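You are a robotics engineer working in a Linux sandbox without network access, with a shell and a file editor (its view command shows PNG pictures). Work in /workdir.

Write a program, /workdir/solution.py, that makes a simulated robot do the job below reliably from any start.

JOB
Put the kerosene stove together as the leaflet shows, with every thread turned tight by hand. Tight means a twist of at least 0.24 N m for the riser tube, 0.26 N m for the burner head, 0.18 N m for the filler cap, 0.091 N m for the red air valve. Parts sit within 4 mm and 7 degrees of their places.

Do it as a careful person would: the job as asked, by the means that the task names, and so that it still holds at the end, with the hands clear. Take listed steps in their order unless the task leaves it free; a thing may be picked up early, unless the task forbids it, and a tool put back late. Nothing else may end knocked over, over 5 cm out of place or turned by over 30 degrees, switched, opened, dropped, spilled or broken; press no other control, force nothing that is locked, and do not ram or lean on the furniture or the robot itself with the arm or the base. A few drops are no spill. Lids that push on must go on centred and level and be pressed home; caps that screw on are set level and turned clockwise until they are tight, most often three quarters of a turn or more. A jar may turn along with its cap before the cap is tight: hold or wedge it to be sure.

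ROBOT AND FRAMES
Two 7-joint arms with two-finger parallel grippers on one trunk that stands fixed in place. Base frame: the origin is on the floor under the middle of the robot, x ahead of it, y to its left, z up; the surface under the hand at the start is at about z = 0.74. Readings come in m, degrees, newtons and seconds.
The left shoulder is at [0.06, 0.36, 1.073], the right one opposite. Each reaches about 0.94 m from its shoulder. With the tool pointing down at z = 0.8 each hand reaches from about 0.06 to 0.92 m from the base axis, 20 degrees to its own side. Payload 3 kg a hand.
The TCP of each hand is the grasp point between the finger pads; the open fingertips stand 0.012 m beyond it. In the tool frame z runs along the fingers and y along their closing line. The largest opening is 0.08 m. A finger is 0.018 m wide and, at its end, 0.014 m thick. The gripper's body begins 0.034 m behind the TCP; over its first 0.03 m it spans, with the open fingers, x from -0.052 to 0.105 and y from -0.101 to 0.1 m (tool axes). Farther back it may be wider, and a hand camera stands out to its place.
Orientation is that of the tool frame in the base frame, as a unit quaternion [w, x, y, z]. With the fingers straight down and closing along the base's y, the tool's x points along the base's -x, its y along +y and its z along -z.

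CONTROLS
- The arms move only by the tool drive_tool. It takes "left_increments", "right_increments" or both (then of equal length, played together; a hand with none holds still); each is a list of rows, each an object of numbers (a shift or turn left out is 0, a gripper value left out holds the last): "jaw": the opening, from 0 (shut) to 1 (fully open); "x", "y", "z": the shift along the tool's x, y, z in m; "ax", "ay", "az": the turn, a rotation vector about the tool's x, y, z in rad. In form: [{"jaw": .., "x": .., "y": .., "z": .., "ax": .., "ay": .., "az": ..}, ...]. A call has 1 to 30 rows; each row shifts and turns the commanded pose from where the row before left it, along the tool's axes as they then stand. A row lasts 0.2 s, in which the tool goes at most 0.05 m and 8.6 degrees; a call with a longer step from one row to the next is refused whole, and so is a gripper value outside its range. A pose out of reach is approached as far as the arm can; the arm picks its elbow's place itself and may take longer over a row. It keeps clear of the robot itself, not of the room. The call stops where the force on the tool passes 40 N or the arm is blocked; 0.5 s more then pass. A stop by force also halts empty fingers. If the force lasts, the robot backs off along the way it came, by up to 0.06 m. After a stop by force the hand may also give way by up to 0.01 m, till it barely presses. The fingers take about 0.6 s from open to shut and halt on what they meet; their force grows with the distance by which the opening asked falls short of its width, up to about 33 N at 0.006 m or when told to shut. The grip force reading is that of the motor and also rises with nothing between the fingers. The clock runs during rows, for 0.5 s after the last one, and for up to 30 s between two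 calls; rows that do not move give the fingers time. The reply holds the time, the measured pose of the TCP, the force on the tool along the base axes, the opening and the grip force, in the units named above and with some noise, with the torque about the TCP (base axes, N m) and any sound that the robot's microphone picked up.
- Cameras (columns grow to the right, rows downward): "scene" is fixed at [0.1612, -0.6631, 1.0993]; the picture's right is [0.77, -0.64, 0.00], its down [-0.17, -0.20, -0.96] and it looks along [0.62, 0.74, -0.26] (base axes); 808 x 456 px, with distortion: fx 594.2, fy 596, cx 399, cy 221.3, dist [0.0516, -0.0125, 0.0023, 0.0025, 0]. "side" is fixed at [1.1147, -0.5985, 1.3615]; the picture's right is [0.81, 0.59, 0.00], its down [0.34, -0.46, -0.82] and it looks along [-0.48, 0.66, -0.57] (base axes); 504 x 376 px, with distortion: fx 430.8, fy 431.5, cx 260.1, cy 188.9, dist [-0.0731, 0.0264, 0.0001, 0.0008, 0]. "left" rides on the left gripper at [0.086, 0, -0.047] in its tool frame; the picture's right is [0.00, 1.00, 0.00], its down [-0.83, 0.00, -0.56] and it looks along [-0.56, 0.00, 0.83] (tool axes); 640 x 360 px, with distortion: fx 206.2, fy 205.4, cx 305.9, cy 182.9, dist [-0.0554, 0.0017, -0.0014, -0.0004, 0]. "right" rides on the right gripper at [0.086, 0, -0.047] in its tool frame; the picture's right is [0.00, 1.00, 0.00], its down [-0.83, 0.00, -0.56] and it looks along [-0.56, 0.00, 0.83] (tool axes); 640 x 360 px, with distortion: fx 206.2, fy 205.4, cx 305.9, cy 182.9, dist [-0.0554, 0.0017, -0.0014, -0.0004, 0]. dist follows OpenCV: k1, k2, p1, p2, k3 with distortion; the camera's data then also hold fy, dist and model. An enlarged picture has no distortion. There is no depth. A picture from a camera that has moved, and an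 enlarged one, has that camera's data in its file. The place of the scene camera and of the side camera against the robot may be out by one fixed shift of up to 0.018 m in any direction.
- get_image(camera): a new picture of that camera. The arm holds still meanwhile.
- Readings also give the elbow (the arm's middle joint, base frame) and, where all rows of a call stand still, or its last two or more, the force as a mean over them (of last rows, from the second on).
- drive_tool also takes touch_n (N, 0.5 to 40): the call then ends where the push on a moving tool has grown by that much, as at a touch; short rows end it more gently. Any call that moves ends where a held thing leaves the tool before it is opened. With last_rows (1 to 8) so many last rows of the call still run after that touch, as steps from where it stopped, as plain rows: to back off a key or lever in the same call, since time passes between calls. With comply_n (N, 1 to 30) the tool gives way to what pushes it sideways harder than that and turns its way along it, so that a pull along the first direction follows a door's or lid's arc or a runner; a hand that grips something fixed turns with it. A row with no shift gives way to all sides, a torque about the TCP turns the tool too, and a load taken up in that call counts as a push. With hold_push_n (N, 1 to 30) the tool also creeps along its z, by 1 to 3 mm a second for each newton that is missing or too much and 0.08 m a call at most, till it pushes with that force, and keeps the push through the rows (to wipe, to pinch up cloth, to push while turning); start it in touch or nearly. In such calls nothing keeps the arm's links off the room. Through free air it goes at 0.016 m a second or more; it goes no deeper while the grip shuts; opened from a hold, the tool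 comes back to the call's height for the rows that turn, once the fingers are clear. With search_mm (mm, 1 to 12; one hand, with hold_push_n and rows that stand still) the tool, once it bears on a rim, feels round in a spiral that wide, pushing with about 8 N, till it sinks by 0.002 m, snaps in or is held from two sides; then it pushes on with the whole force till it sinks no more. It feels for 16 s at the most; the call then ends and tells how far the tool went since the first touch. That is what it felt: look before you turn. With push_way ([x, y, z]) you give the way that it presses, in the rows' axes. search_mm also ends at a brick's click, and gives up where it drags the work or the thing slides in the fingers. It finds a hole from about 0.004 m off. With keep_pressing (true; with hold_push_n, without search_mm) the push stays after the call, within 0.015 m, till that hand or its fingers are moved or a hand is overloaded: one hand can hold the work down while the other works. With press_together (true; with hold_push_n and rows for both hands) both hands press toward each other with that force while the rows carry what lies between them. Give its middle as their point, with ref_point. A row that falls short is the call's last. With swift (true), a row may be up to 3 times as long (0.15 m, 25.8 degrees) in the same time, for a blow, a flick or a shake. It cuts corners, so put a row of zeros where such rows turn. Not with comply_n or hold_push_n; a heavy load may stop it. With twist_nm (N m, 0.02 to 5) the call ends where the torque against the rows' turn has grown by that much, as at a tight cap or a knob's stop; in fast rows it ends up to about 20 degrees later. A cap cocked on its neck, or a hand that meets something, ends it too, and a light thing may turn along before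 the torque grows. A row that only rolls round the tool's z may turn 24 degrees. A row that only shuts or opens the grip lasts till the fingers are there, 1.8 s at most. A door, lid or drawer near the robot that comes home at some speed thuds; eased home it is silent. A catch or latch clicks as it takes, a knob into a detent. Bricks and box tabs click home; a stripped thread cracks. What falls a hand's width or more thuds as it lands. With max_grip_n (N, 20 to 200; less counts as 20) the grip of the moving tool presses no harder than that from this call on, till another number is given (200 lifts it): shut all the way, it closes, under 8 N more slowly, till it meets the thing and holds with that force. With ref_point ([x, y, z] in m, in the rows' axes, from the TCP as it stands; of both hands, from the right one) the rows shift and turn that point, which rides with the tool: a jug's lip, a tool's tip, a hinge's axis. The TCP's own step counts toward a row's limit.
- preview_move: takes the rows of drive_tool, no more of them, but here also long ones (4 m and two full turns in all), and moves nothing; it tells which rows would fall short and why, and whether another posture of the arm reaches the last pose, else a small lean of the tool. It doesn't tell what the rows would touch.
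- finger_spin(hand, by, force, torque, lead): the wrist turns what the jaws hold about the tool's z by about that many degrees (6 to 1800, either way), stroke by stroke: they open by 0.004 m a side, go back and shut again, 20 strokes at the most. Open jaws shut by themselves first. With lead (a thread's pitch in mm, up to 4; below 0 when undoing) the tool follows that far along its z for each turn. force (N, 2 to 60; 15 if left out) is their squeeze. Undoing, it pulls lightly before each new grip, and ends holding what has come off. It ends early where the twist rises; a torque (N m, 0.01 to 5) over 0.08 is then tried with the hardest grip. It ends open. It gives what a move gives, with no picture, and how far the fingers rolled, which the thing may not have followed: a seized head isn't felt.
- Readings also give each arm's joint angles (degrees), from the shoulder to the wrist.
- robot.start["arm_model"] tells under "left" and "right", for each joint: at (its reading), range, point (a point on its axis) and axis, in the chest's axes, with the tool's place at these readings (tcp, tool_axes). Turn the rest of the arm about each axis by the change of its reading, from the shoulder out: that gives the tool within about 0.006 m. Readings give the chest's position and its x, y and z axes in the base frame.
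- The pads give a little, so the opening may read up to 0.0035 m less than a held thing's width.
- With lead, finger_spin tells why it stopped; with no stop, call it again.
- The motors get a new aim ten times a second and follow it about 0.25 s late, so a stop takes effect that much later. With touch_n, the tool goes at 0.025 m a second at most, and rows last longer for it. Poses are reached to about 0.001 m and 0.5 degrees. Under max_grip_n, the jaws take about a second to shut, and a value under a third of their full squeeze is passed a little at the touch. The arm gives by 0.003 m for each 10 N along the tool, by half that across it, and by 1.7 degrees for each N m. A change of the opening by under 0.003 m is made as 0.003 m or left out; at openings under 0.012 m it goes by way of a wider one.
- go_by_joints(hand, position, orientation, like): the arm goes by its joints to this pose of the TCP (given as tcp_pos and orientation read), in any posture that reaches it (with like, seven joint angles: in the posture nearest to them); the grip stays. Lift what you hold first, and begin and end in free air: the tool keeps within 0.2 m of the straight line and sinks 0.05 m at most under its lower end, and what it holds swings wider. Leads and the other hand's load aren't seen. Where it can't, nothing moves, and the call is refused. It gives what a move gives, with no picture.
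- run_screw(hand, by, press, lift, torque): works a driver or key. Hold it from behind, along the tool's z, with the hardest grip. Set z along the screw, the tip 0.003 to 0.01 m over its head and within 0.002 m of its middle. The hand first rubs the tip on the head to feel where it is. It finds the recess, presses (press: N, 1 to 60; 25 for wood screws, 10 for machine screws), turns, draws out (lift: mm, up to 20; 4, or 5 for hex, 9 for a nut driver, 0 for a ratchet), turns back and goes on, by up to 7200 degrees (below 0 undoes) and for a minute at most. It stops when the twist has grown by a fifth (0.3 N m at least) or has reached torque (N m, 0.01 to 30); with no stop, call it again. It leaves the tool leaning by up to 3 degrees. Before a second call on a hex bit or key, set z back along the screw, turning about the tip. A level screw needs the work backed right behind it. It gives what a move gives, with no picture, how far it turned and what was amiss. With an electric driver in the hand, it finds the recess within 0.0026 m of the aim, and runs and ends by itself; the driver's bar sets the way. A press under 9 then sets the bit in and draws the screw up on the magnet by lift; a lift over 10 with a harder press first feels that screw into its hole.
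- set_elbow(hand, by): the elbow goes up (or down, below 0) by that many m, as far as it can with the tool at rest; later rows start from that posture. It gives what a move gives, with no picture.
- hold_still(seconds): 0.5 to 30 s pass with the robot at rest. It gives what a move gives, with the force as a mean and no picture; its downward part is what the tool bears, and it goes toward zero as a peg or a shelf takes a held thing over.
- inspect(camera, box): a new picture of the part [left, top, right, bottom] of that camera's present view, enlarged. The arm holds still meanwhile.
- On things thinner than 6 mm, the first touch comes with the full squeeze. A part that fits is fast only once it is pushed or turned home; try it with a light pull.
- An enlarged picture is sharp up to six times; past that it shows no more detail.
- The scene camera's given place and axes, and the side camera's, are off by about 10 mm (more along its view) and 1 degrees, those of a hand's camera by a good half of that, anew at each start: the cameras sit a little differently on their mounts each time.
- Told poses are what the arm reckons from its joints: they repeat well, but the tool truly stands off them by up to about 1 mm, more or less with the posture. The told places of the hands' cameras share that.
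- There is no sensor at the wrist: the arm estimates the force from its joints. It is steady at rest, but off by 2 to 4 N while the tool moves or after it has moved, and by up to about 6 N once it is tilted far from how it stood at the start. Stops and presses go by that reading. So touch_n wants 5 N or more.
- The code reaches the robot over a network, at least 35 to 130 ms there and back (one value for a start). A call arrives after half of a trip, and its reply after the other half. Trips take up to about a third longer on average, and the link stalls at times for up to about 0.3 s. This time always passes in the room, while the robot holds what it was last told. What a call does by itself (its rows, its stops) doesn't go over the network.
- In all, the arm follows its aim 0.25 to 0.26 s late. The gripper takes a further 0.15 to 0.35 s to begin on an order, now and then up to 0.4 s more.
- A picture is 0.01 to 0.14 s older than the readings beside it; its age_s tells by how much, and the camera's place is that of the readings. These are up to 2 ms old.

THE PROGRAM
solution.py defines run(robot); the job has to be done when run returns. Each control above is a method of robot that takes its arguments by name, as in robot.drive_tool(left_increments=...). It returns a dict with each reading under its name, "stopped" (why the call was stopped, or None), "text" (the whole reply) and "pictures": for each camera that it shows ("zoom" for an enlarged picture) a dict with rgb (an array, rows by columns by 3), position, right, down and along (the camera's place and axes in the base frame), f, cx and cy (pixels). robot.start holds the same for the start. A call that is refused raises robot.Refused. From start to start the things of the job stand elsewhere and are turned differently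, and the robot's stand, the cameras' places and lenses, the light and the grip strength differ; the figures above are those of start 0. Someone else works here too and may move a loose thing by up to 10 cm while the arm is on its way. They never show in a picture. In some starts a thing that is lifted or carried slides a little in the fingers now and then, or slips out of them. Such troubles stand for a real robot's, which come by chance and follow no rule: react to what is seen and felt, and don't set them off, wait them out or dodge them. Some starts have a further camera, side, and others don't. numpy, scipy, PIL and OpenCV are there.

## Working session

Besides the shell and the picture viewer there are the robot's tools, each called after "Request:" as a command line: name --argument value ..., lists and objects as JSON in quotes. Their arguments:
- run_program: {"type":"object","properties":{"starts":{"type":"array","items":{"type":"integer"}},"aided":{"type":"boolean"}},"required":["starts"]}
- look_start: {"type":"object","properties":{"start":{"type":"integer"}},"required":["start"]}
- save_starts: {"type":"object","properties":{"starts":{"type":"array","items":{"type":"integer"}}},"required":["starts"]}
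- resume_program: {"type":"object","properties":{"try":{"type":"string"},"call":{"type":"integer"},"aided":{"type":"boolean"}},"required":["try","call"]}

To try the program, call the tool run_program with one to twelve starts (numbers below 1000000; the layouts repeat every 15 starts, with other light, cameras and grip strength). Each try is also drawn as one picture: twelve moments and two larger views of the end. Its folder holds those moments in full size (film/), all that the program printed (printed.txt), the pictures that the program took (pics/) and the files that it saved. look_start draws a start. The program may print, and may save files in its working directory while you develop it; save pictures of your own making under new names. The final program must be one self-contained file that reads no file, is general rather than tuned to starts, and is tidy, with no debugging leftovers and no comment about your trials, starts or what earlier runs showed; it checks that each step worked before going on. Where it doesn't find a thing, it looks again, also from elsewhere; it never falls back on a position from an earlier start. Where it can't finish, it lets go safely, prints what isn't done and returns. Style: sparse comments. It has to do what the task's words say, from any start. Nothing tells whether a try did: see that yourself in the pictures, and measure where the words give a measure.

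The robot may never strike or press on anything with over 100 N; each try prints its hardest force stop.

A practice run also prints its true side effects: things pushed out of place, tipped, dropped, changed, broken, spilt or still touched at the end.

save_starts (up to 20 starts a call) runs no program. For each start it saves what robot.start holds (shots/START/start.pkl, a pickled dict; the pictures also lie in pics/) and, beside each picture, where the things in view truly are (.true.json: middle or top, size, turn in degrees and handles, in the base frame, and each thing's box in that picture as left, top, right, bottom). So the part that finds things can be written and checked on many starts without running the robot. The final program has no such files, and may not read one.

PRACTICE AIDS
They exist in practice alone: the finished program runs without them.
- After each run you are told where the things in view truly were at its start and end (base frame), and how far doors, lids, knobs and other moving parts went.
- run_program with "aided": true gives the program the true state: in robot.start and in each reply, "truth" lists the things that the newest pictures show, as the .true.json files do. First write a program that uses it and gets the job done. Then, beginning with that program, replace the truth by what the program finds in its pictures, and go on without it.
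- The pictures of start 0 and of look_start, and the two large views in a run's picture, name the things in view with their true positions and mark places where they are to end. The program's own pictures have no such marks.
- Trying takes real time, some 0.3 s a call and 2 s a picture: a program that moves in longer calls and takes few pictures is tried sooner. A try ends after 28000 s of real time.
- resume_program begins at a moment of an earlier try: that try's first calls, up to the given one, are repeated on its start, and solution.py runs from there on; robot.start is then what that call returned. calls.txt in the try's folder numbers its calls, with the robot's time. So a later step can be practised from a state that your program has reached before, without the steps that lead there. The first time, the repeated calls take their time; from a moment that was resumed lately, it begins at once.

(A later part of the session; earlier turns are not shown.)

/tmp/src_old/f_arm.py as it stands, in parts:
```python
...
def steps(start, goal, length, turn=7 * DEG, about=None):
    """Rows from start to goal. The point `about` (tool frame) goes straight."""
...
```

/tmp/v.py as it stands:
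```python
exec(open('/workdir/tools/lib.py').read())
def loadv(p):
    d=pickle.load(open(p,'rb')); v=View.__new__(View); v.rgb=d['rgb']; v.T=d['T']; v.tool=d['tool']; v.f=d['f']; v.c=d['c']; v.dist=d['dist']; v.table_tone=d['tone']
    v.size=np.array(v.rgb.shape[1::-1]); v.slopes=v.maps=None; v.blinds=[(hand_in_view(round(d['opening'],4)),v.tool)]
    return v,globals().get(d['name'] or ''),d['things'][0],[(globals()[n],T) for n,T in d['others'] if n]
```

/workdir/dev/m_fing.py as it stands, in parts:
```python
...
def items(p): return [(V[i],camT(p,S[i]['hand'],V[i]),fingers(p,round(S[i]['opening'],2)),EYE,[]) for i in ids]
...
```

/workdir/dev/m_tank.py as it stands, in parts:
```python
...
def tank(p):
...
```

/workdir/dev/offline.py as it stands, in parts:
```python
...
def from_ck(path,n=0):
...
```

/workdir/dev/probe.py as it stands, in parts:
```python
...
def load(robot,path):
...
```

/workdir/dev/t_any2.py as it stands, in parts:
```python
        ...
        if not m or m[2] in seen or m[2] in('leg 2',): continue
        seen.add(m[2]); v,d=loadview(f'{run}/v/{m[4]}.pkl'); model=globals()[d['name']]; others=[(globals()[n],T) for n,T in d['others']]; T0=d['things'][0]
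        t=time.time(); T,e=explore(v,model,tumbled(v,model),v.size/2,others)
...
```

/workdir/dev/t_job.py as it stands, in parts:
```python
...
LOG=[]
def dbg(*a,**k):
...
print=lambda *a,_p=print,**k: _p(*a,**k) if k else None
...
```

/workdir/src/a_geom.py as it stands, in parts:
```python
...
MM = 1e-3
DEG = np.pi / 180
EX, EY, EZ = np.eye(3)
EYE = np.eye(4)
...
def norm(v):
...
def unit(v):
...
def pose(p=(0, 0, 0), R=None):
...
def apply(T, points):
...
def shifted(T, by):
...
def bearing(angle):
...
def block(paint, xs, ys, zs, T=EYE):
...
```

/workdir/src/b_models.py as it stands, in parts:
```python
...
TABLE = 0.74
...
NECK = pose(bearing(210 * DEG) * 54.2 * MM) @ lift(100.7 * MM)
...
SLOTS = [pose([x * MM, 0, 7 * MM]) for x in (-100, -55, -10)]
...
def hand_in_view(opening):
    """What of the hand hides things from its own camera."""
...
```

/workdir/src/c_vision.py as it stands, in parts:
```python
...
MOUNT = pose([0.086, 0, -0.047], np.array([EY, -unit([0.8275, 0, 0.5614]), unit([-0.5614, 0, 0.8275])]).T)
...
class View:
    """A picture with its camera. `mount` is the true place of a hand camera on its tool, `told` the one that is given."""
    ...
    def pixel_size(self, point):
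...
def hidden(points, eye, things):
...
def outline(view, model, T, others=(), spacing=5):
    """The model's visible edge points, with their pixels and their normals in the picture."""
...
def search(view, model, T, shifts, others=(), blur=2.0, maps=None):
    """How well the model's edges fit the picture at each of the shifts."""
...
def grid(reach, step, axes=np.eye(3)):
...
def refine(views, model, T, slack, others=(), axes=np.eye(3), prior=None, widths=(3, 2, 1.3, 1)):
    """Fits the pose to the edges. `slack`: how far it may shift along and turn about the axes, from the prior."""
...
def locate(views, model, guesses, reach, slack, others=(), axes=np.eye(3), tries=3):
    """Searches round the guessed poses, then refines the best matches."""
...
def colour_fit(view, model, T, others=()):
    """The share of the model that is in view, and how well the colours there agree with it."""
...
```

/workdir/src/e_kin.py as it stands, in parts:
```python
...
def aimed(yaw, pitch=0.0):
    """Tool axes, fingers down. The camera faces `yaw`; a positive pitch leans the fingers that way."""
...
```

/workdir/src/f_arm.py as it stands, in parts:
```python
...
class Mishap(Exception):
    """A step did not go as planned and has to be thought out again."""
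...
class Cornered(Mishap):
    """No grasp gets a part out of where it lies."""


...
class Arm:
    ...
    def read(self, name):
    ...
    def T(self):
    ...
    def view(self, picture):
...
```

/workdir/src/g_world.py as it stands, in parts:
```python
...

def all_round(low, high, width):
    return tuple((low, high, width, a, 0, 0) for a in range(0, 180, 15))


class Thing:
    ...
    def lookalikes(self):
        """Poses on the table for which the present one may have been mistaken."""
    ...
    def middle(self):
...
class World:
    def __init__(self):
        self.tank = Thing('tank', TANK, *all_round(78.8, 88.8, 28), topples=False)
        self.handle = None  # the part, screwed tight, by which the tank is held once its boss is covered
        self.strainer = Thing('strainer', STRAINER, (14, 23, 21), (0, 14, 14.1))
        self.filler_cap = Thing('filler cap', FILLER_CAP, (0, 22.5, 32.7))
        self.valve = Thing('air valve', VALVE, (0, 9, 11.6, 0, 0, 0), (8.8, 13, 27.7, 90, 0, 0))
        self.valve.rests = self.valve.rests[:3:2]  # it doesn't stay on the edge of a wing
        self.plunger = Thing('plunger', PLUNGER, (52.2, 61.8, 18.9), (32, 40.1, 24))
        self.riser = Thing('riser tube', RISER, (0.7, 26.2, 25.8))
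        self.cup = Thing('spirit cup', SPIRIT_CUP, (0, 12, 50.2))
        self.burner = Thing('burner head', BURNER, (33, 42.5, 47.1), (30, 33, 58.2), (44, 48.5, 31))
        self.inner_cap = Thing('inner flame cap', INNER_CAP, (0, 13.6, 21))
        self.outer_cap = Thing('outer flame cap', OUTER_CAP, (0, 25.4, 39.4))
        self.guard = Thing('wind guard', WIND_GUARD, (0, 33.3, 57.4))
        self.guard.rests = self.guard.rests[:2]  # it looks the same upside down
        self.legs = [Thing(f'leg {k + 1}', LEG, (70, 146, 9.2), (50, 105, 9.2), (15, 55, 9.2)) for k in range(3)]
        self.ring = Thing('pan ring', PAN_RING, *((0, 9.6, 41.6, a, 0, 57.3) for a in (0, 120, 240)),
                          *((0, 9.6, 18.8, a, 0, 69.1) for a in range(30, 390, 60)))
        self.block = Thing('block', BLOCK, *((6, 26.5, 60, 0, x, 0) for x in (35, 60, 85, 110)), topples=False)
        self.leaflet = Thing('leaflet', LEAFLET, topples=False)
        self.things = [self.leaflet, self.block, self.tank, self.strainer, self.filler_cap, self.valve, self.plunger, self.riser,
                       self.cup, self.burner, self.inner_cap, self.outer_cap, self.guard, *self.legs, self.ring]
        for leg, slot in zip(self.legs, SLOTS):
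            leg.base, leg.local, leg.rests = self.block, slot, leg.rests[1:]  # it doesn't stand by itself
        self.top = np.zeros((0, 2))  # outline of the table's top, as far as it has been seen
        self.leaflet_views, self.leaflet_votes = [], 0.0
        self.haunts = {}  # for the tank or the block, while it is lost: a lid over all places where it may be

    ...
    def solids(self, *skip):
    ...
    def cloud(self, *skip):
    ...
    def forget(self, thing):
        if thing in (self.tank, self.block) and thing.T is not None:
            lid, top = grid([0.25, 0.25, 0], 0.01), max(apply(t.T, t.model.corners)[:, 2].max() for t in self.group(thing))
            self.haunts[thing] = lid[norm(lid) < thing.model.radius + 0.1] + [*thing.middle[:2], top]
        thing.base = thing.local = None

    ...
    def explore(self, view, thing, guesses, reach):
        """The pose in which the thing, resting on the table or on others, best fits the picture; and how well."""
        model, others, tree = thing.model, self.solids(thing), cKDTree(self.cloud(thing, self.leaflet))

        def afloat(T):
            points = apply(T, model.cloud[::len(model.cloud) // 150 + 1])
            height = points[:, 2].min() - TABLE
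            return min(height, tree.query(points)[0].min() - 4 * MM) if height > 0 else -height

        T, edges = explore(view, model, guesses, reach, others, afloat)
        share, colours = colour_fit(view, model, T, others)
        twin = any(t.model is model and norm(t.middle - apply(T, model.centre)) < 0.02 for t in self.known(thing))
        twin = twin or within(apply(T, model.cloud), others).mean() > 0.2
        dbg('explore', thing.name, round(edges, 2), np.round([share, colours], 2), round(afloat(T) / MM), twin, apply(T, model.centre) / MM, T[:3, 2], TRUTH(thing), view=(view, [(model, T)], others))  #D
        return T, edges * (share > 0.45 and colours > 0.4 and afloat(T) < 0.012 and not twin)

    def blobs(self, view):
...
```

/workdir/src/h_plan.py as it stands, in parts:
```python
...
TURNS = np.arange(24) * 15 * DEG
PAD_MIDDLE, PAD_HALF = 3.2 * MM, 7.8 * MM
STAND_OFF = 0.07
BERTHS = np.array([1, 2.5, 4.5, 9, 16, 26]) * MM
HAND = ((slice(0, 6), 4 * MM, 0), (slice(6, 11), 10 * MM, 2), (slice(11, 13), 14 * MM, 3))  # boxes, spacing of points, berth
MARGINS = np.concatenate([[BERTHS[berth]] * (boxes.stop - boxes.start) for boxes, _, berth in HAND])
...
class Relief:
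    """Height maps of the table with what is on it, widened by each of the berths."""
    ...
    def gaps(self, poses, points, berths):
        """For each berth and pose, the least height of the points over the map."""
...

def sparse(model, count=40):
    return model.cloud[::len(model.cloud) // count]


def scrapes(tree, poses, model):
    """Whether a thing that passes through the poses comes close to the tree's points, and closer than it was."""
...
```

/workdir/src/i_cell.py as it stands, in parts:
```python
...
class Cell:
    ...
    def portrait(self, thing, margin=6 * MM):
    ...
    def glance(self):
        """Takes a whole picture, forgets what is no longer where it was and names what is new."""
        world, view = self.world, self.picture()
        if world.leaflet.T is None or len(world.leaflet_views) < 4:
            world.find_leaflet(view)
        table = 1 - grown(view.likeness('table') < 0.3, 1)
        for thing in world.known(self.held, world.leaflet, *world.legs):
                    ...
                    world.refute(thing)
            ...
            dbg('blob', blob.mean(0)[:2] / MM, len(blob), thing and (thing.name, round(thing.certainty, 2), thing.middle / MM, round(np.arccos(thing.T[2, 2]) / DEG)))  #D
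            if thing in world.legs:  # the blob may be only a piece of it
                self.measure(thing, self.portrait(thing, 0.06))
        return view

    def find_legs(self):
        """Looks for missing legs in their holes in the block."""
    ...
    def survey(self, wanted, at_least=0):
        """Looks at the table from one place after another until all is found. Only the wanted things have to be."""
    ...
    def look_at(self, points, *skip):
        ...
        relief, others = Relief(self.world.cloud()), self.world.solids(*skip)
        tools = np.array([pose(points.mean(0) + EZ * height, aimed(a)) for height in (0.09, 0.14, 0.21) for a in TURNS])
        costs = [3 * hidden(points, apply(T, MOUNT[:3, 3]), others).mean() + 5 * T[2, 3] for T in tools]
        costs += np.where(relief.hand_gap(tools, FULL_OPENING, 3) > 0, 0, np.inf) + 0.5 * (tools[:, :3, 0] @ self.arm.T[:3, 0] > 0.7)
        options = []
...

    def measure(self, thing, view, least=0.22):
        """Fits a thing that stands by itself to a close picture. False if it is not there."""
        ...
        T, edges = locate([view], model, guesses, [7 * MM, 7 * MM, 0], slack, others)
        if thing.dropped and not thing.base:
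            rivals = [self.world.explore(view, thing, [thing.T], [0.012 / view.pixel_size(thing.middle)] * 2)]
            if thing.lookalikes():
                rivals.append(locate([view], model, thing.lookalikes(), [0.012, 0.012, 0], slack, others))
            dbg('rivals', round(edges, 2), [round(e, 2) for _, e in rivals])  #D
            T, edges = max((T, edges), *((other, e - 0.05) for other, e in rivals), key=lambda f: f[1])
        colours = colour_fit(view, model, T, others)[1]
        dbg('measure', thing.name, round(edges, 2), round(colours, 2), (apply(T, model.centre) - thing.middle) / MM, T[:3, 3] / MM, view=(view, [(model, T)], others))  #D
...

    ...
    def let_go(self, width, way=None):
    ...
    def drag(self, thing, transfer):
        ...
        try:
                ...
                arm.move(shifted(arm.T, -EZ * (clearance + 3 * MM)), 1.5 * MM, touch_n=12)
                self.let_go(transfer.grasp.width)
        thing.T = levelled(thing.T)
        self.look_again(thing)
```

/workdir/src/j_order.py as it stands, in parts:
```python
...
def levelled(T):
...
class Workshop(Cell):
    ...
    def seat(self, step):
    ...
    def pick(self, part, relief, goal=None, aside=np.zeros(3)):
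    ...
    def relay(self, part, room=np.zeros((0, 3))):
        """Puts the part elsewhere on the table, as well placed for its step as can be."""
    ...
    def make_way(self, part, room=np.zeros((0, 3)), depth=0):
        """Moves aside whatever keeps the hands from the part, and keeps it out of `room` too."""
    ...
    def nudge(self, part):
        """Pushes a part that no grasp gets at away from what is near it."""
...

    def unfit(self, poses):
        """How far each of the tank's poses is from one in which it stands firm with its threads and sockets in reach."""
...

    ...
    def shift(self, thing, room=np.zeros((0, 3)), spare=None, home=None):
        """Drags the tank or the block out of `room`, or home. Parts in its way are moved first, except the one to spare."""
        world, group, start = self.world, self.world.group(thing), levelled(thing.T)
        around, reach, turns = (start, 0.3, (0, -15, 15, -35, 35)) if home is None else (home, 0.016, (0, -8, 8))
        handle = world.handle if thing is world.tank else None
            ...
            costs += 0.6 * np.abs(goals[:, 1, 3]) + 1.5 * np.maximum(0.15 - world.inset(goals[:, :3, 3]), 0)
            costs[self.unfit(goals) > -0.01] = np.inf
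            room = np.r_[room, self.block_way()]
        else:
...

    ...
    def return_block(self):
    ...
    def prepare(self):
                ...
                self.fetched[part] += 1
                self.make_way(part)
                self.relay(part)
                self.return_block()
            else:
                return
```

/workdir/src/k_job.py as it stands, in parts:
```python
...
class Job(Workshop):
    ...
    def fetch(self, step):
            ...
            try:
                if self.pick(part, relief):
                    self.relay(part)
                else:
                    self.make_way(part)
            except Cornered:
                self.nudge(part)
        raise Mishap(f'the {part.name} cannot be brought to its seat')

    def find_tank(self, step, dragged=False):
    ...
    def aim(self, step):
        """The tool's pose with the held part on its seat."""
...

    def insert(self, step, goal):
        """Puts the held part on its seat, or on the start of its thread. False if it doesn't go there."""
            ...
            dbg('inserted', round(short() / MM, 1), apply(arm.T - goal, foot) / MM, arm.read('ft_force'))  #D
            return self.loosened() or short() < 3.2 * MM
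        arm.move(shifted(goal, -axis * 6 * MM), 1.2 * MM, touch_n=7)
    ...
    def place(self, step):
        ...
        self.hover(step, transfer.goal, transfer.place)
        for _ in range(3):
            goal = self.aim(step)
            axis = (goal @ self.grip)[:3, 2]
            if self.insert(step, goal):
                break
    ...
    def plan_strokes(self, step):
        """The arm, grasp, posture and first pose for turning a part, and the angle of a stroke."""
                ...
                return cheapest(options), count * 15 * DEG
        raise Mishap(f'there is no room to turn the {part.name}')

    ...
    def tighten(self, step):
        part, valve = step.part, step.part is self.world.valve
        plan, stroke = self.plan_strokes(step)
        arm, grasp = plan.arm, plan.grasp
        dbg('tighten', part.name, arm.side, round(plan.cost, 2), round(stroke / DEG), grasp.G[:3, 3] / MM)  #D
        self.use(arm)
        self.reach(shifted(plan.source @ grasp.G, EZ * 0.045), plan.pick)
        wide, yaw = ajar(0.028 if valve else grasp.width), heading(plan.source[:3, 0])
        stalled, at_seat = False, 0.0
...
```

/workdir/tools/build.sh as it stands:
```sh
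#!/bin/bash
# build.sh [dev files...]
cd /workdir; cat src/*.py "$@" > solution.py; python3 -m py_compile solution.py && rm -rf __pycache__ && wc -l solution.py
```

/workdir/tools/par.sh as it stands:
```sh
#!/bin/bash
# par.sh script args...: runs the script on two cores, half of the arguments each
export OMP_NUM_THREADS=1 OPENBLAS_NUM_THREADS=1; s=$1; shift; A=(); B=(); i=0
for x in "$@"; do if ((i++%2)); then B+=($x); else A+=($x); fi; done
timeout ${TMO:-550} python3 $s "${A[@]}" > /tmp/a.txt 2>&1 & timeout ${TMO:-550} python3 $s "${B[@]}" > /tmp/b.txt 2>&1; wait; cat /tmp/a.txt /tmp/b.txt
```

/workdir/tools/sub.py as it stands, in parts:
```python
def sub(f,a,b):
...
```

```bash
cd /workdir; grep -h traced runs/034_*/log.txt | python3 -c "
import sys,re,numpy as np
A=[[float(x) for x in re.findall(r'-?\d+\.?\d*(?:e-?\d+)?',l.split('traced')[1])] for l in sys.stdin]; A=np.array([a for a in A if len(a)==10])
q=np.abs(A[:,:7]).max(1); p=np.linalg.norm(A[:,7:],axis=1); print(len(A),np.percentile(q,[50,75,90,99,100]).round(1),np.percentile(p,[50,75,90,99,100]).round(1),((q>3)|(p>4)).mean())"
grep -B7 -A3 "was blocked" runs/034_start49/log.txt | cut -c1-200 | head -16; echo; grep -v traced runs/034_start49/log.txt | grep -A22 "slipped spirit" | cut -c1-200; echo; grep -v traced runs/034_start67/log.txt | grep -B3 "fingers met" | cut -c1-200; echo; grep -v traced runs/034_start74/log.txt | grep -B4 -A8 "fingers met" | cut -c1-200; echo; grep -B6 -A12 "tank has turned" runs/034_start99/log.txt | cut -c1-200
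```

```text
609 [ 1.6  9.  18.1 27.5 30.3] [1.6 2.1 2.6 3.4 4.1] 0.3973727422003284
#121 216s/448 at grasp [0.08 -0.18 0.73] [1.2 -0.4 -0.6] 
#123 219s/451 gripped 27.9 28.0 34.7 [2. -0.3 1.6] 
#126 223s/459 lifted 5.024743455065983 [0. 0.2 -13.8] 
#128 232s/471 dragged [-0.5 0.71 4.44] [0.1 -0.4 -15.8] 
#134 238s/481 measure tank 0.68 0.87 [-0.37 0.01 -0.98] [668.88 226.53 738.99] [v8]
#134 238s/491 take burner head left 4.47 pitch -50 [2.45 0. 49.56] lean 50 50 goal [675. 15. 740.] 0 
#143 253s/506 measure burner head 0.81 0.9 [-2.17 0.87 -0.66] [881.62 2.89 739.37] [v9]
#144 255s/507 STOP drive_tool stopped in row 3 (left hand): the arm was blocked; the commanded pose is now the measured one 
#144 255s/507 MISHAP the arm was stopped: stopped in row 3 (left hand): the arm was blocked; the commanded pose is now the measured one 
#178 307s/557 measure tank 0.69 0.9 [-0.19 -0.34 -0.25] [668.69 226.06 738.74] [v10]
#179 307s/558 study 0.69 0 [668.68 226.03 738.75] 0.2 
#179 307s/559 make way air valve ['tank'] 

#875 1462s/2164 slipped spirit cup 0.0 
#875 1462s/2164 MISHAP the spirit cup slipped out of the fingers 
#882 1468s/2170 blob [724.12 -361.01] 549 ('spirit cup', 1.63, ([726.93, -362.6 , 743.49]), 0) 
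#882 1468s/2170 take spirit cup right 0.73 pitch 0 [0. 0. 14.2] lean 0 0 goal [699.55 120.49 855.81] 0 
#889 1488s/2187 explore spirit cup 0.59 [1. 0.86] 1 False [725.52 -360.18 746.65] [0. -0. 1.] [(727, -360, 746, 0)] [v96]
#889 1488s/2187 rivals 0.59 [0.59, 0.53] 
#889 1488s/2187 measure spirit cup 0.59 0.86 [-1.32 2.31 0.78] [725.61 -360.28 740.82] [v97]
#891 1494s/2191 at grasp [0.65 0.03 9.72] [-0.9 1.2 1.6] 
#892 1496s/2192 MISHAP the fingers met something beside the spirit cup 
#892 1496s/2192 take spirit cup right 0.79 pitch -10 [0.56 0. 15.65] lean 10 10 goal [699.55 120.49 855.81] 0 
#898 1502s/2197 gone spirit cup [v98]
#899 1502s/2198 blob [713.7 -410.69] 5930 ('spirit cup', 1.78, ([713.78, -409.28, 746.1 ]), 179) 
#899 1502s/2198 MISHAP something on the table has moved 
#899 1502s/2201 take spirit cup right 5.29 pitch 130 [-2.45 0. -4.56] lean 49 30 goal [660. -410.91 766.8 ] 100 
#906 1512s/2210 explore spirit cup 0.82 [1. 0.98] 2 False [714.2 -408.8 747.05] [0.01 -0.14 -0.99] [(715, -409, 746, 0)] [v99]
#906 1512s/2210 rivals 0.78 [0.82, 0.68] 
#906 1512s/2210 measure spirit cup 0.78 0.98 [0.41 0.79 0.59] [714.15 -408.48 752.89] [v100]
#908 1518s/2214 at grasp [-0.46 -0.14 -0.3 ] [0.3 1.9 -0.4] 
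#909 1520s/2216 gripped 48.6 50.2 34.7 [0.2 2.2 -0.8] 
#919 1533s/2235 in hand spirit cup 0.66 0.7 [-0.18 0.02 -0.14] [0.01 0.72 0.01] [v101]
#921 1538s/2240 set down -0.2 [-0.9 -0.9 3.4] 
#926 1543s/2249 explore spirit cup 0.19 [1. 0.33] 5 False [654.92 -402.45 770.26] [0.01 0.98 0.19] [(657, -388, 746, 0)] [v102]
#926 1543s/2249 rivals 0.19 [0.0, 0.19] 

#1066 1743s/2481 take leg 2 right 0.64 pitch -20 [1.09 0. 139.01] lean 20 20 goal [794.19 92.32 786.54] 0 
#1079 1763s/2496 measure leg 2 0.67 0.68 [3.72 4.28 -0.31] [826.39 -42.49 747.28] [v120]
#1085 1771s/2500 at grasp [-8.23 -0.38 26.74] [-2.6 -1. 2.5] 
#1086 1772s/2501 MISHAP the fingers met something beside the leg 2 
--
#1151 1885s/2716 take leg 3 right 0.46 pitch 10 [-0.56 0. 140.65] lean 10 10 goal [658.98 168.85 787.67] 0 
#1158 1893s/2723 measure leg 3 0.43 0.83 [6.57 3.95 -0.56] [829.97 -88.74 747.08] [v129]
#1164 1900s/2727 at grasp [-6.64 -0.38 25.29] [-3.8 -1.9 3.7] 
#1165 1901s/2728 MISHAP the fingers met something beside the leg 3 

#998 1582s/2447 CHECKPOINT carry_out pan ring 
#998 1582s/2447 take pan ring left 1.52 pitch 0 [0. 57.3 14.8] lean 0 0 goal [744.98 117.85 940.16] 0 
#1012 1612s/2464 measure pan ring 0.7 0.79 [-1.59 -1.15 0.14] [809.64 358.12 740.73] [v115]
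#1014 1616s/2467 at grasp [0.33 -0.13 7.05] [0.6 -0.4 1.9] 
#1015 1617s/2468 MISHAP the fingers met something beside the pan ring 
#1015 1617s/2468 take pan ring left 1.51 pitch 0 [0. 57.3 14.8] lean 0 0 goal [744.98 117.85 940.16] 0 
#1021 1626s/2473 gone pan ring [v116]
#1022 1626s/2475 blob [844.62 406.74] 22820 ('pan ring', 1.73, ([847.5, 412.4, 747.6]), 0) 
#1022 1626s/2475 MISHAP something on the table has moved 
#1022 1626s/2475 take pan ring left 1.53 pitch 0 [0. 57.3 14.8] lean 0 0 goal [744.98 117.85 940.16] 0 
#1028 1632s/2480 measure pan ring 0.7 0.71 [-0.04 -0.01 0.25] [847.48 412.4 740.55] [v117]
#1032 1638s/2483 at grasp [-0.8 -0.06 -0.49] [1.1 0.3 1.2] 
#1037 1644s/2488 gripped 40.7 41.6 29.9 [-0.3 -0.4 0.6] 

#191 331s/620 take tank left 0.71 pitch 0 [0. 0. 94.] lean 0 0 goal [643.21 237.04 740. ] 0 
#199 344s/632 measure tank 0.56 0.89 [-0.14 0.07 0.23] [688.11 147.07 739.92] [v12]
#203 350s/637 at grasp [-0.34 0.03 0.08] [1. 0.2 1.6] 
#204 351s/638 gripped 27.9 28.0 41.2 [0.3 2.1 1.1] 
#207 355s/645 lifted 0.9570360072590489 [0.7 -0.6 -14.2] 
#209 361s/654 slipped tank 9.299999999999999 
#213 366s/661 MISHAP the tank has turned in the fingers 
#220 376s/670 measure tank 0.23 0.82 [-0.64 -0.28 -2.88] [642.9 235.93 748.07] [v13]
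#221 376s/672 study 0.64 0 [642.37 236.33 739.85] 0.3 
#221 376s/702 CHECKPOINT return_block 
#221 376s/702 CHECKPOINT carry_out strainer 
#221 376s/703 take strainer left 0.52 pitch 0 [0. 0. 23.7] lean 1 0 goal [683.92 270.57 826.77] 0 
#229 406s/727 measure strainer 0.73 0.9 [-0.21 -1.24 0.8 ] [606.37 566.27 741.13] [v14]
#231 410s/730 at grasp [-0.51 0.35 -0.07] [0. 0. 1.] 
#233 412s/733 gripped 19.5 21.0 41.4 [0.2 0.7 1.2] 
#236 417s/739 traced [-0.51 -0.01 0.55 -0.01 -0.29 0.01 0.27] [1.19 -1.15 0.05] 
#237 420s/744 traced [-3.63 -0.08 4.07 0.55 -3.13 -0.52 2.12] [-0.26 -1.34 -0.75] 
#239 421s/746 traced [0.47 0.12 -0.53 -0.35 0.37 0.48 0.02] [1.14 -0.54 -0.25] 
#241 422s/750 in hand strainer 0.54 0.54 [1.22 -0.03 1.48] [-0.1 0.63 0. ] [v15]
```

```bash
cd /workdir; python3 tools/montage.py view/m2.png 3 0.6 runs/034_start49/v/{97,100,101,103}.jpg runs/034_start67/v/120.jpg runs/034_start74/v/115.jpg; grep -v traced runs/034_start49/log.txt | grep -A32 "slipped spirit" | tail -10 | cut -c1-200; grep "^start 49\|moved\|Someone" runs/034_start49/printed.txt runs/034_start74/printed.txt; ls runs/034_start49
```

```text
#926 1543s/2249 measure spirit cup 0.19 0.36 [-3.64 -0.77 0.33] [656.9 -412.16 765.39] [v103]
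#926 1543s/2249 MISHAP the spirit cup is not where it should be 
#934 1556s/2259 blob [654.68 -389.97] 648 ('spirit cup', 1.69, ([656.6 , -391.48, 742.92]), 0) 
#934 1556s/2259 take spirit cup right 0.89 pitch 10 [-0.56 0. 15.65] lean 10 10 goal [699.55 120.49 855.81] 0 
#941 1576s/2276 explore spirit cup 0.61 [1. 0.83] 0 False [655.84 -388.47 746.36] [0. -0. 1.] [(657, -388, 746, 0)] [v104]
#941 1576s/2277 rivals 0.61 [0.61, 0.54] 
#941 1576s/2277 measure spirit cup 0.61 0.83 [-0.72 2.93 0.42] [655.88 -388.55 740.45] [v105]
#944 1583s/2282 at grasp [-0.52 -0.07 -0.61] [-0.1 -0.1 0.7] 
#946 1586s/2285 gripped 49.0 50.2 35.6 [-0.6 -0.1 -0.1] 
#956 1601s/2307 in hand spirit cup 0.56 0.56 [0.26 -0.07 -0.52] [0.02 0.06 -0. ] [v106]
runs/034_start49/printed.txt:Mishap: something on the table has moved.
runs/034_start74/printed.txt:Mishap: something on the table has moved.
calls.txt
ck
film
film.png
log.txt
pics
printed.txt
solution.py
v
```

View /workdir/view/m2.png

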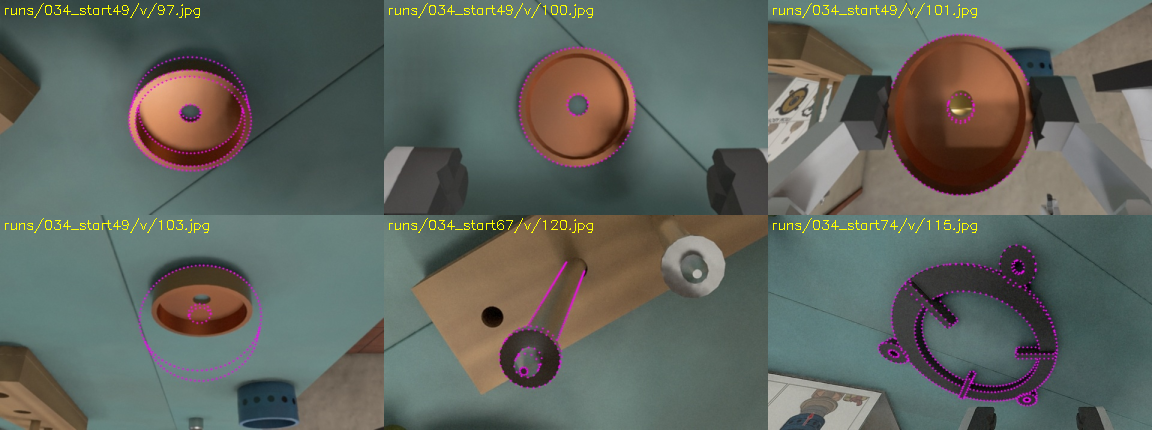

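```bash
cd /workdir; cat > dev/t_flip.py <<'EOF'
exec(open('/tmp/v.py').read()) if False else exec(open('/workdir/tools/lib.py').read())
import re
w=World(); by={t.name:t for t in w.things}
def loadv(p):
    d=pickle.load(open(p,'rb')); v=View.__new__(View); v.rgb=d['rgb']; v.T=d['T']; v.tool=d['tool']; v.f=d['f']; v.c=d['c']; v.dist=d['dist']; v.table_tone=d['tone']
    v.size=np.array(v.rgb.shape[1::-1]); v.slopes=v.maps=None; v.blinds=[(hand_in_view(round(d['opening'],4)),v.tool)]
    return v,d['things'][0],[(globals()[n],T) for n,T in d['others'] if n]
for run in sys.argv[1:]:
    for l in open(run+'/log.txt'):
        m=re.search(r'measure (\D+) (\d\.\d+) (\d\.\d+).*\[v(\d+)\]',l)
        if m and m[1] in by and m[1] not in('tank','block','wind guard','pan ring') and float(m[2])>.3 and os.path.exists(f'{run}/v/{m[4]}.pkl'):
            t=by[m[1]]; v,T,others=loadv(f'{run}/v/{m[4]}.pkl'); t.T=T; L=t.lookalikes()
            if abs(T[2,2])<.9: L=[x for x in L if x[:3,2]@T[:3,2]<0]
            if not L: continue
            slack=[6*MM,6*MM,MM,.015,.015,.1]
            A,a=refine([v],t.model,T,slack,others); B,b=locate([v],t.model,L,[.012,.012,0],slack,others)
            na,nb=(len(outline(v,t.model,X,others)[0]) for X in(A,B))
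            print(run[5:],m[4],t.name.replace(' ','_'),round(np.arccos(T[2,2])/DEG),f'{a:.2f} {b:.2f} {na} {nb} {b/a:.2f} {b/a*(nb/na)**.5:.2f}',flush=True)
EOF
TMO=400 tools/par.sh dev/t_flip.py runs/034_start* runs/031_start* > /tmp/flip.txt; wc -l /tmp/flip.txt; echo plain; sort -k9,9 -rn /tmp/flip.txt | head -16; echo weighted; sort -k10,10 -rn /tmp/flip.txt | head -16
```

```text
299 /tmp/flip.txt
plain
031_start80 180 spirit_cup 177 0.33 0.59 300 538 1.77 2.38
031_start77 83 riser_tube 92 0.32 0.52 416 386 1.64 1.58
034_start97 15 burner_head 179 0.58 0.82 265 646 1.42 2.21
031_start85 8 strainer 0 0.37 0.50 334 264 1.37 1.22
034_start61 5 spirit_cup 0 0.55 0.57 518 283 1.04 0.77
034_start46 10 spirit_cup 0 0.54 0.56 521 287 1.04 0.77
031_start76 2 spirit_cup 0 0.56 0.58 524 287 1.04 0.77
031_start79 99 spirit_cup 0 0.70 0.73 531 251 1.03 0.71
031_start80 125 filler_cap 112 0.44 0.44 67 52 1.01 0.89
031_start84 113 inner_flame_cap 90 0.55 0.55 295 291 1.00 0.99
034_start99 6 burner_head 0 0.59 0.58 659 277 0.99 0.64
031_start83 4 spirit_cup 0 0.44 0.44 534 298 0.99 0.74
031_start81 77 riser_tube 90 0.62 0.60 373 267 0.98 0.83
031_start85 48 air_valve 89 0.31 0.30 271 221 0.97 0.87
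034_start99 94 spirit_cup 0 0.47 0.45 532 296 0.96 0.72
034_start61 77 burner_head 0 0.47 0.45 831 393 0.96 0.66
weighted
031_start80 180 spirit_cup 177 0.33 0.59 300 538 1.77 2.38
034_start97 15 burner_head 179 0.58 0.82 265 646 1.42 2.21
031_start77 83 riser_tube 92 0.32 0.52 416 386 1.64 1.58
034_start49 100 spirit_cup 180 0.78 0.68 155 362 0.86 1.32
031_start85 8 strainer 0 0.37 0.50 334 264 1.37 1.22
031_start84 113 inner_flame_cap 90 0.55 0.55 295 291 1.00 0.99
031_start86 116 outer_flame_cap 90 0.64 0.51 380 514 0.79 0.92
031_start84 110 inner_flame_cap 178 0.66 0.62 244 229 0.94 0.91
031_start85 58 plunger 0 0.82 0.67 234 285 0.81 0.90
031_start80 125 filler_cap 112 0.44 0.44 67 52 1.01 0.89
031_start80 77 filler_cap 57 0.30 0.28 176 158 0.93 0.88
031_start85 48 air_valve 89 0.31 0.30 271 221 0.97 0.87
031_start86 114 outer_flame_cap 90 0.66 0.57 430 394 0.87 0.83
031_start81 77 riser_tube 90 0.62 0.60 373 267 0.98 0.83
031_start80 90 filler_cap 56 0.32 0.28 175 159 0.85 0.81
031_start79 127 outer_flame_cap 0 0.44 0.34 356 392 0.77 0.81
```

```bash
cd /workdir; grep -v "traced\|twist" runs/034_start97/log.txt | grep -i "burner" | cut -c1-200; grep -h " blob " runs/03[24]_*/log.txt | grep -v None | python3 -c "
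import sys,re,collections
c=collections.Counter()
for l in sys.stdin:
    m=re.search(r\"\('([^']+)', ([\d.]+),.*, (\d+)\)\",l); c[m[1],int(round(int(m[3])/45)*45)]+=1
print(sorted(c.items()))"
```

```text
#41 46s/181 blob [946.31 -104.21] 107 ('burner head', 1.61, ([923.52, -110.07, 771.32]), 179) 
#179 294s/601 make way burner head ['block'] 
#209 362s/723 take burner head right 21.65 pitch 140 [-7.06 0. 25.05] lean 40 3 goal [709.77 -117.28 787.21] 137 
#218 394s/749 measure burner head 0.58 0.89 [-4.27 -1.5 1.48] [919.87 -111.37 802.79] [v15]
#231 417s/784 in hand burner head 0.4 0.43 [0.35 -0.21 0.27] [-0.21 -0.16 -0.18] [v16]
#238 425s/797 measure burner head 0.27 0.79 [3.11 1.51 0.14] [713.69 -114.34 786.85] [v17]
[(('air valve', 0), 1), (('air valve', 90), 25), (('block', 0), 25), (('burner head', 0), 21), (('burner head', 45), 2), (('burner head', 135), 1), (('burner head', 180), 1), (('filler cap', 0), 24), (('filler cap', 135), 2), (('inner flame cap', 0), 25), (('inner flame cap', 180), 1), (('outer flame cap', 0), 25), (('pan ring', 0), 27), (('plunger', 0), 24), (('riser tube', 90), 25), (('spirit cup', 0), 28), (('spirit cup', 180), 1), (('strainer', 0), 26), (('tank', 0), 24), (('wind guard', 0), 26)]
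```

```bash
cd /workdir; cat > /tmp/e.py <<'EOF'
exec(open('tools/sub.py').read())
# resting on what is underneath
sub('g_world.py', '''        model, others, tree = thing.model, self.solids(thing), cKDTree(self.cloud(thing, self.leaflet))

        def afloat(T):
            points = apply(T, model.cloud[::len(model.cloud) // 150 + 1])
            height = points[:, 2].min() - TABLE
            return min(height, tree.query(points)[0].min() - 4 * MM) if height > 0 else -height

        T, edges = explore(view, model, guesses, reach, others, afloat)
        share, colours = colour_fit(view, model, T, others)
''', '''        model, others, cloud = thing.model, self.solids(thing), self.cloud(thing, self.leaflet)
        tree, relief = cKDTree(cloud), Relief(cloud)

        def afloat(T):
            points = apply(T, sparse(model, 150))
            over_others = max(tree.query(points)[0].min() - 4 * MM, relief.gaps(EYE[None], points, [0])[0, 0], 0)
            return min(points[:, 2].min() - TABLE, over_others)

        T, edges = explore(view, model, guesses, reach, others, lambda T: abs(afloat(T)))
        share, colours = colour_fit(view, model, T, others)
''')
sub('g_world.py', '''        return T, edges * (share > 0.45 and colours > 0.4 and afloat(T) < 0.012 and not twin)
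''', '''        if share < 0.45 or colours < 0.4 or abs(afloat(T)) > 0.012 or twin:
            return T, 0.0
        sight = unit(apply(T, model.centre) - view.eye)  # the distance is what the picture tells least well
        return shifted(T, sight * afloat(T) / max(-sight[2], 0.5)), edges
''')
sub('h_plan.py', '''def sparse(model, count=40):
    return model.cloud[::len(model.cloud) // count]


''', '')
sub('g_world.py', '''def all_round(''', '''def sparse(model, count=40):
    return model.cloud[::len(model.cloud) // count + 1]


def all_round(''')
# rivals
sub('i_cell.py', '''        if thing.dropped and not thing.base:
            rivals = [self.world.explore(view, thing, [thing.T], [0.012 / view.pixel_size(thing.middle)] * 2)]
            if thing.lookalikes():
                rivals.append(locate([view], model, thing.lookalikes(), [0.012, 0.012, 0], slack, others))
            dbg('rivals', round(edges, 2), [round(e, 2) for _, e in rivals])  #D
            T, edges = max((T, edges), *((other, e - 0.05) for other, e in rivals), key=lambda f: f[1])
''', '''        fits = [(T, edges)]
        if thing.dropped and not thing.base:
            fits.append(self.world.explore(view, thing, [thing.T], [0.012 / view.pixel_size(thing.middle)] * 2))
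        if (thing.dropped or not thing.upright) and not thing.base and thing.lookalikes():
            fits.append(locate([view], model, thing.lookalikes(), [0.012, 0.012, 0], slack, others))
        evidence = [edges * np.sqrt(len(outline(view, model, T, others)[0])) for T, edges in fits]
        len(fits) > 1 and dbg('rivals', [round(e, 2) for _, e in fits], np.array(evidence))  #D
        T, edges = fits[np.argmax(np.r_[1.12 * evidence[0], evidence[1:]])]
''')
sub('i_cell.py', '''            if thing in world.legs:  # the blob may be only a piece of it
                self.measure(thing, self.portrait(thing, 0.06))
''', '''            if thing in world.legs:  # the blob may be only a piece of it
                self.measure(thing, self.portrait(thing, 0.06))
            elif thing and thing.T[2, 2] < -0.9:
                self.measure(thing, self.portrait(thing, 0.015))
''')
# looking at far things
sub('i_cell.py', '''        tools = np.array([pose(points.mean(0) + EZ * height, aimed(a)) for height in (0.09, 0.14, 0.21) for a in TURNS])
        costs = [3 * hidden(points, apply(T, MOUNT[:3, 3]), others).mean() + 5 * T[2, 3] for T in tools]
''', '''        tools = np.array([pose(points.mean(0) + EZ * height - bearing(a) * back, aimed(a))
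                          for height, back in ((0.09, 0), (0.14, 0), (0.21, 0), (0.16, 0.17)) for a in TURNS])
        costs = [3 * hidden(points, apply(T, MOUNT[:3, 3]), others).mean() + 5 * np.abs(T[:3, 3] - points.mean(0)).sum() for T in tools]
''')
sub('i_cell.py', '''                self.let_go(transfer.grasp.width)
        thing.T = levelled(thing.T)
''', '''                self.let_go(transfer.grasp.width)
                thing.T = levelled(thing.T)
''')
# the valve
sub('k_job.py', "def insert(self, step, goal):", "def insert(self, step, goal, retried):")
sub('k_job.py', "short() < 3.2 * MM", "short() < (3.2 if retried else 1.9) * MM")
sub('k_job.py', '''        for _ in range(3):
            goal = self.aim(step)''', '''        for attempt in range(3):
            goal = self.aim(step)''')
sub('k_job.py', "if self.insert(step, goal):", "if self.insert(step, goal, attempt > 0):")
# room for turning
sub('k_job.py', "raise Mishap(f'there is no room to turn the {part.name}')", "raise Cornered(f'there is no room to turn the {part.name}')")
sub('k_job.py', '''        plan, stroke = self.plan_strokes(step)
''', '''        try:
            plan, stroke = self.plan_strokes(step)
        except Cornered:
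            self.shift(self.world.block, round_patch(PALM_SWEEP) + apply(self.seat(step), 0.02 * EZ))
            plan, stroke = self.plan_strokes(step)
''')
sub('f_arm.py', '"""No grasp gets a part out of where it lies."""', '"""There is no room for the hand."""')
sub('g_world.py', '''            lid, top = grid([0.25, 0.25, 0], 0.01), max(apply(t.T, t.model.corners)[:, 2].max() for t in self.group(thing))
            self.haunts[thing] = lid[norm(lid) < thing.model.radius + 0.1] + [*thing.middle[:2], top]
''', '''            top = max(apply(t.T, t.model.corners)[:, 2].max() for t in self.group(thing))
            self.haunts[thing] = round_patch(thing.model.radius + 0.1) + [*thing.middle[:2], top]
''')
sub('g_world.py', '''def all_round(''', '''def round_patch(radius):
    points = grid([radius, radius, 0], 0.01)
    return points[norm(points) < radius]


def all_round(''')
sub('h_plan.py', "STAND_OFF = 0.07\n", "STAND_OFF = 0.07\nPALM_SWEEP = 0.13  # how far from its axis a turning hand needs room\n")
sub('j_order.py', '''            costs[self.unfit(goals) > -0.01] = np.inf
''', '''            legs = apply(world.block.T if self.block_home is None else self.block_home, [T[:3, 3] for T in SLOTS])
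            costs += 0.3 * (cKDTree(legs[:, :2]).query((goals @ NECK)[:, :2, 3])[0] < PALM_SWEEP + 0.015)
            costs[self.unfit(goals) > -0.01] = np.inf
''')
sub('j_order.py', '''        world, group, start = self.world, self.world.group(thing), levelled(thing.T)
''', '''        self.survey([thing, self.world.block])
        world, group, start = self.world, self.world.group(thing), levelled(thing.T)
''')
# nudging in both places
sub('k_job.py', '''            try:
                if self.pick(part, relief):
                    self.relay(part)
                else:
                    self.make_way(part)
            except Cornered:
                self.nudge(part)
''', '''            with self.nudging(part):
                if self.pick(part, relief):
                    self.relay(part)
                else:
                    self.make_way(part)
''')
sub('j_order.py', '''                self.make_way(part)
                self.relay(part)
                self.return_block()
''', '''                with self.nudging(part):
                    self.make_way(part)
                    self.relay(part)
                self.return_block()
''')
sub('j_order.py', '''    def unfit(self, poses):''', '''    @contextlib.contextmanager
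    def nudging(self, part):
        try:
            yield
        except Cornered as mishap:
            print(f'Mishap: {mishap}.')
            self.survey([part])
            self.nudge(part)

    def unfit(self, poses):''')
EOF
python3 /tmp/e.py; cat > /tmp/q.py <<'EOF'
import sys; sys.argv=['x']; __name__='x'; exec(open('/workdir/dev/t_job.py').read())
import builtins; P=builtins.print
exec(open('/tmp/v.py').read().split('\n',1)[1])
ck=sorted(glob.glob('/workdir/runs/034_start97/ck/*.pkl'),key=lambda p:int(p.split('/')[-1][:-4]))
ck=[p for p in ck if pickle.load(open(p,'rb'))['tag']=='tighten air valve'][0]
job=from_ck(ck); w=job.world; step=job.steps[w.valve]
try: job.plan_strokes(step)
except Cornered as e:
    P(e); job.shift(w.block, round_patch(PALM_SWEEP) + apply(job.seat(step), 0.02 * EZ)); P(LOG, job.plan_strokes(step)[0].cost); job.return_block(); P(LOG)
TRUTH=lambda t:0
job=from_ck('/workdir/runs/034_start66/ck/423.pkl'); w=job.world
for run,n,t in((66,42,w.valve),(66,44,w.valve)):
    v,m,T,others=loadv(f'/workdir/runs/034_start{run}/v/{n}.pkl'); t.base=None; t.T=shifted(T,-9*MM*EZ); t.dropped=True
    P(job.measure(t,v),t.T[:3,3]/MM,t.T[:3,2])
for run,n,t in((49,100,w.cup),(97,15,w.burner)):
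    for o in w.things: o.base=None; o.local=None
    w.leaflet.T=pose([1.2,0,TABLE]); w.block.T=pose([1.1,.5,TABLE])
    v,m,T,others=loadv(f'/workdir/runs/034_start{run}/v/{n}.pkl'); t.base=None; t.T=T; t.dropped=run==49
    P(job.measure(t,v),t.T[:3,3]/MM,t.T[:3,2])
EOF
python3 /tmp/q.py
```

```text
there is no room to turn the air valve
['shift block [821, -94] [836, -124] 0 []'] 1.259453239798902
['shift block [821, -94] [836, -124] 0 []']
True [772.89 131.79 740.61] [0.1  0.05 0.99]
True [775.35 133.31 744.28] [-0.02 -0.01  1.  ]
True [ 714.1  -408.41  740.41] [ 0.01 -0.01  1.  ]
True [ 919.   -111.62  739.97] [0. 0. 1.]
```

```bash
cd /workdir; cat > dev/scen.py <<'EOF'

# dev: forces rarely used recoveries
SC=dict(rng=None,done=set())
_carry=Job.carry_out
def _scen(self,step):
    w,part=self.world,step.part
    if SC['rng'] is None: SC['rng']=np.random.default_rng(int(abs(w.tank.T[0,3])*1e7))
    if part not in SC['done']:
        SC['done'].add(part); r=SC['rng'].random()
        if part in(w.cup,w.outer_cap) and r<0.25:
            dbg('SCENARIO drag by',w.handle.name); a=SC['rng'].uniform(0,6.28)
            self.shift(w.tank,round_patch(0.02)+w.tank.T[:3,3]+bearing(a)*0.06)
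        elif part in(w.valve,w.riser,w.inner_cap,w.guard,w.ring,w.burner,w.strainer) and r<0.13:
            dbg('SCENARIO nudge',part.name); self.survey([part]); self.nudge(part)
        elif part is w.legs[1] and r<0.35:
            dbg('SCENARIO lay and nudge',part.name); self.survey([part]); self.relay(part); self.nudge(part)
    return _carry(self,step)
_scen.__name__='carry_out'
Job.carry_out=_scen
EOF
sed -i 's/^TRIES=5/TRIES=7/' dev/probe.py; TMO=400 tools/par.sh dev/t_job.py 0 2 7 8 10 14 | cut -c1-150; rm -rf bak/src_035; cp -r src bak/src_035; tools/build.sh dev/rec.py dev/probe.py dev/scen.py
```

```text
0 OK 31 relay riser tube r8.6 to [ 0.65 -0.53] tilt 90; (air valve 2.0/-90); make way plunger [block]; shift block [822, -273] [807, -378] 0 []; shift
7 OK 30 make way riser tube [tank]; shift tank [750, 183] [780, 153] 35 []; relay riser tube r3.1 to [ 0.63 -0.09] tilt 10; make way burner head [bloc
10 OK 25 (air valve 2.1/-90); relay plunger r1.5 to [ 0.64 -0.1 ] tilt 0; relay riser tube l4.4 to [ 0.65 -0.11] tilt 90; make way inner flame cap [bl
2 OK 34 relay air valve l4.3 to [0.77 0.28] tilt 90; (air valve 1.8/-90); relay riser tube l3.7 to [0.63 0.26] tilt 10; (pan ring 1.6/0)
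8 OK 21 shift tank [800, 68] [740, 83] 35 []; (air valve 1.9/-80); relay riser tube l4.3 to [0.64 0.38] tilt 90; (riser tube 1.9/40); (burner head 3.2
14 OK 16 (air valve 2.7/-80); relay riser tube r3.4 to [ 0.72 -0.35] tilt 90; (burner head 1.7/-40); (pan ring 1.6/0)
2630 solution.py
```

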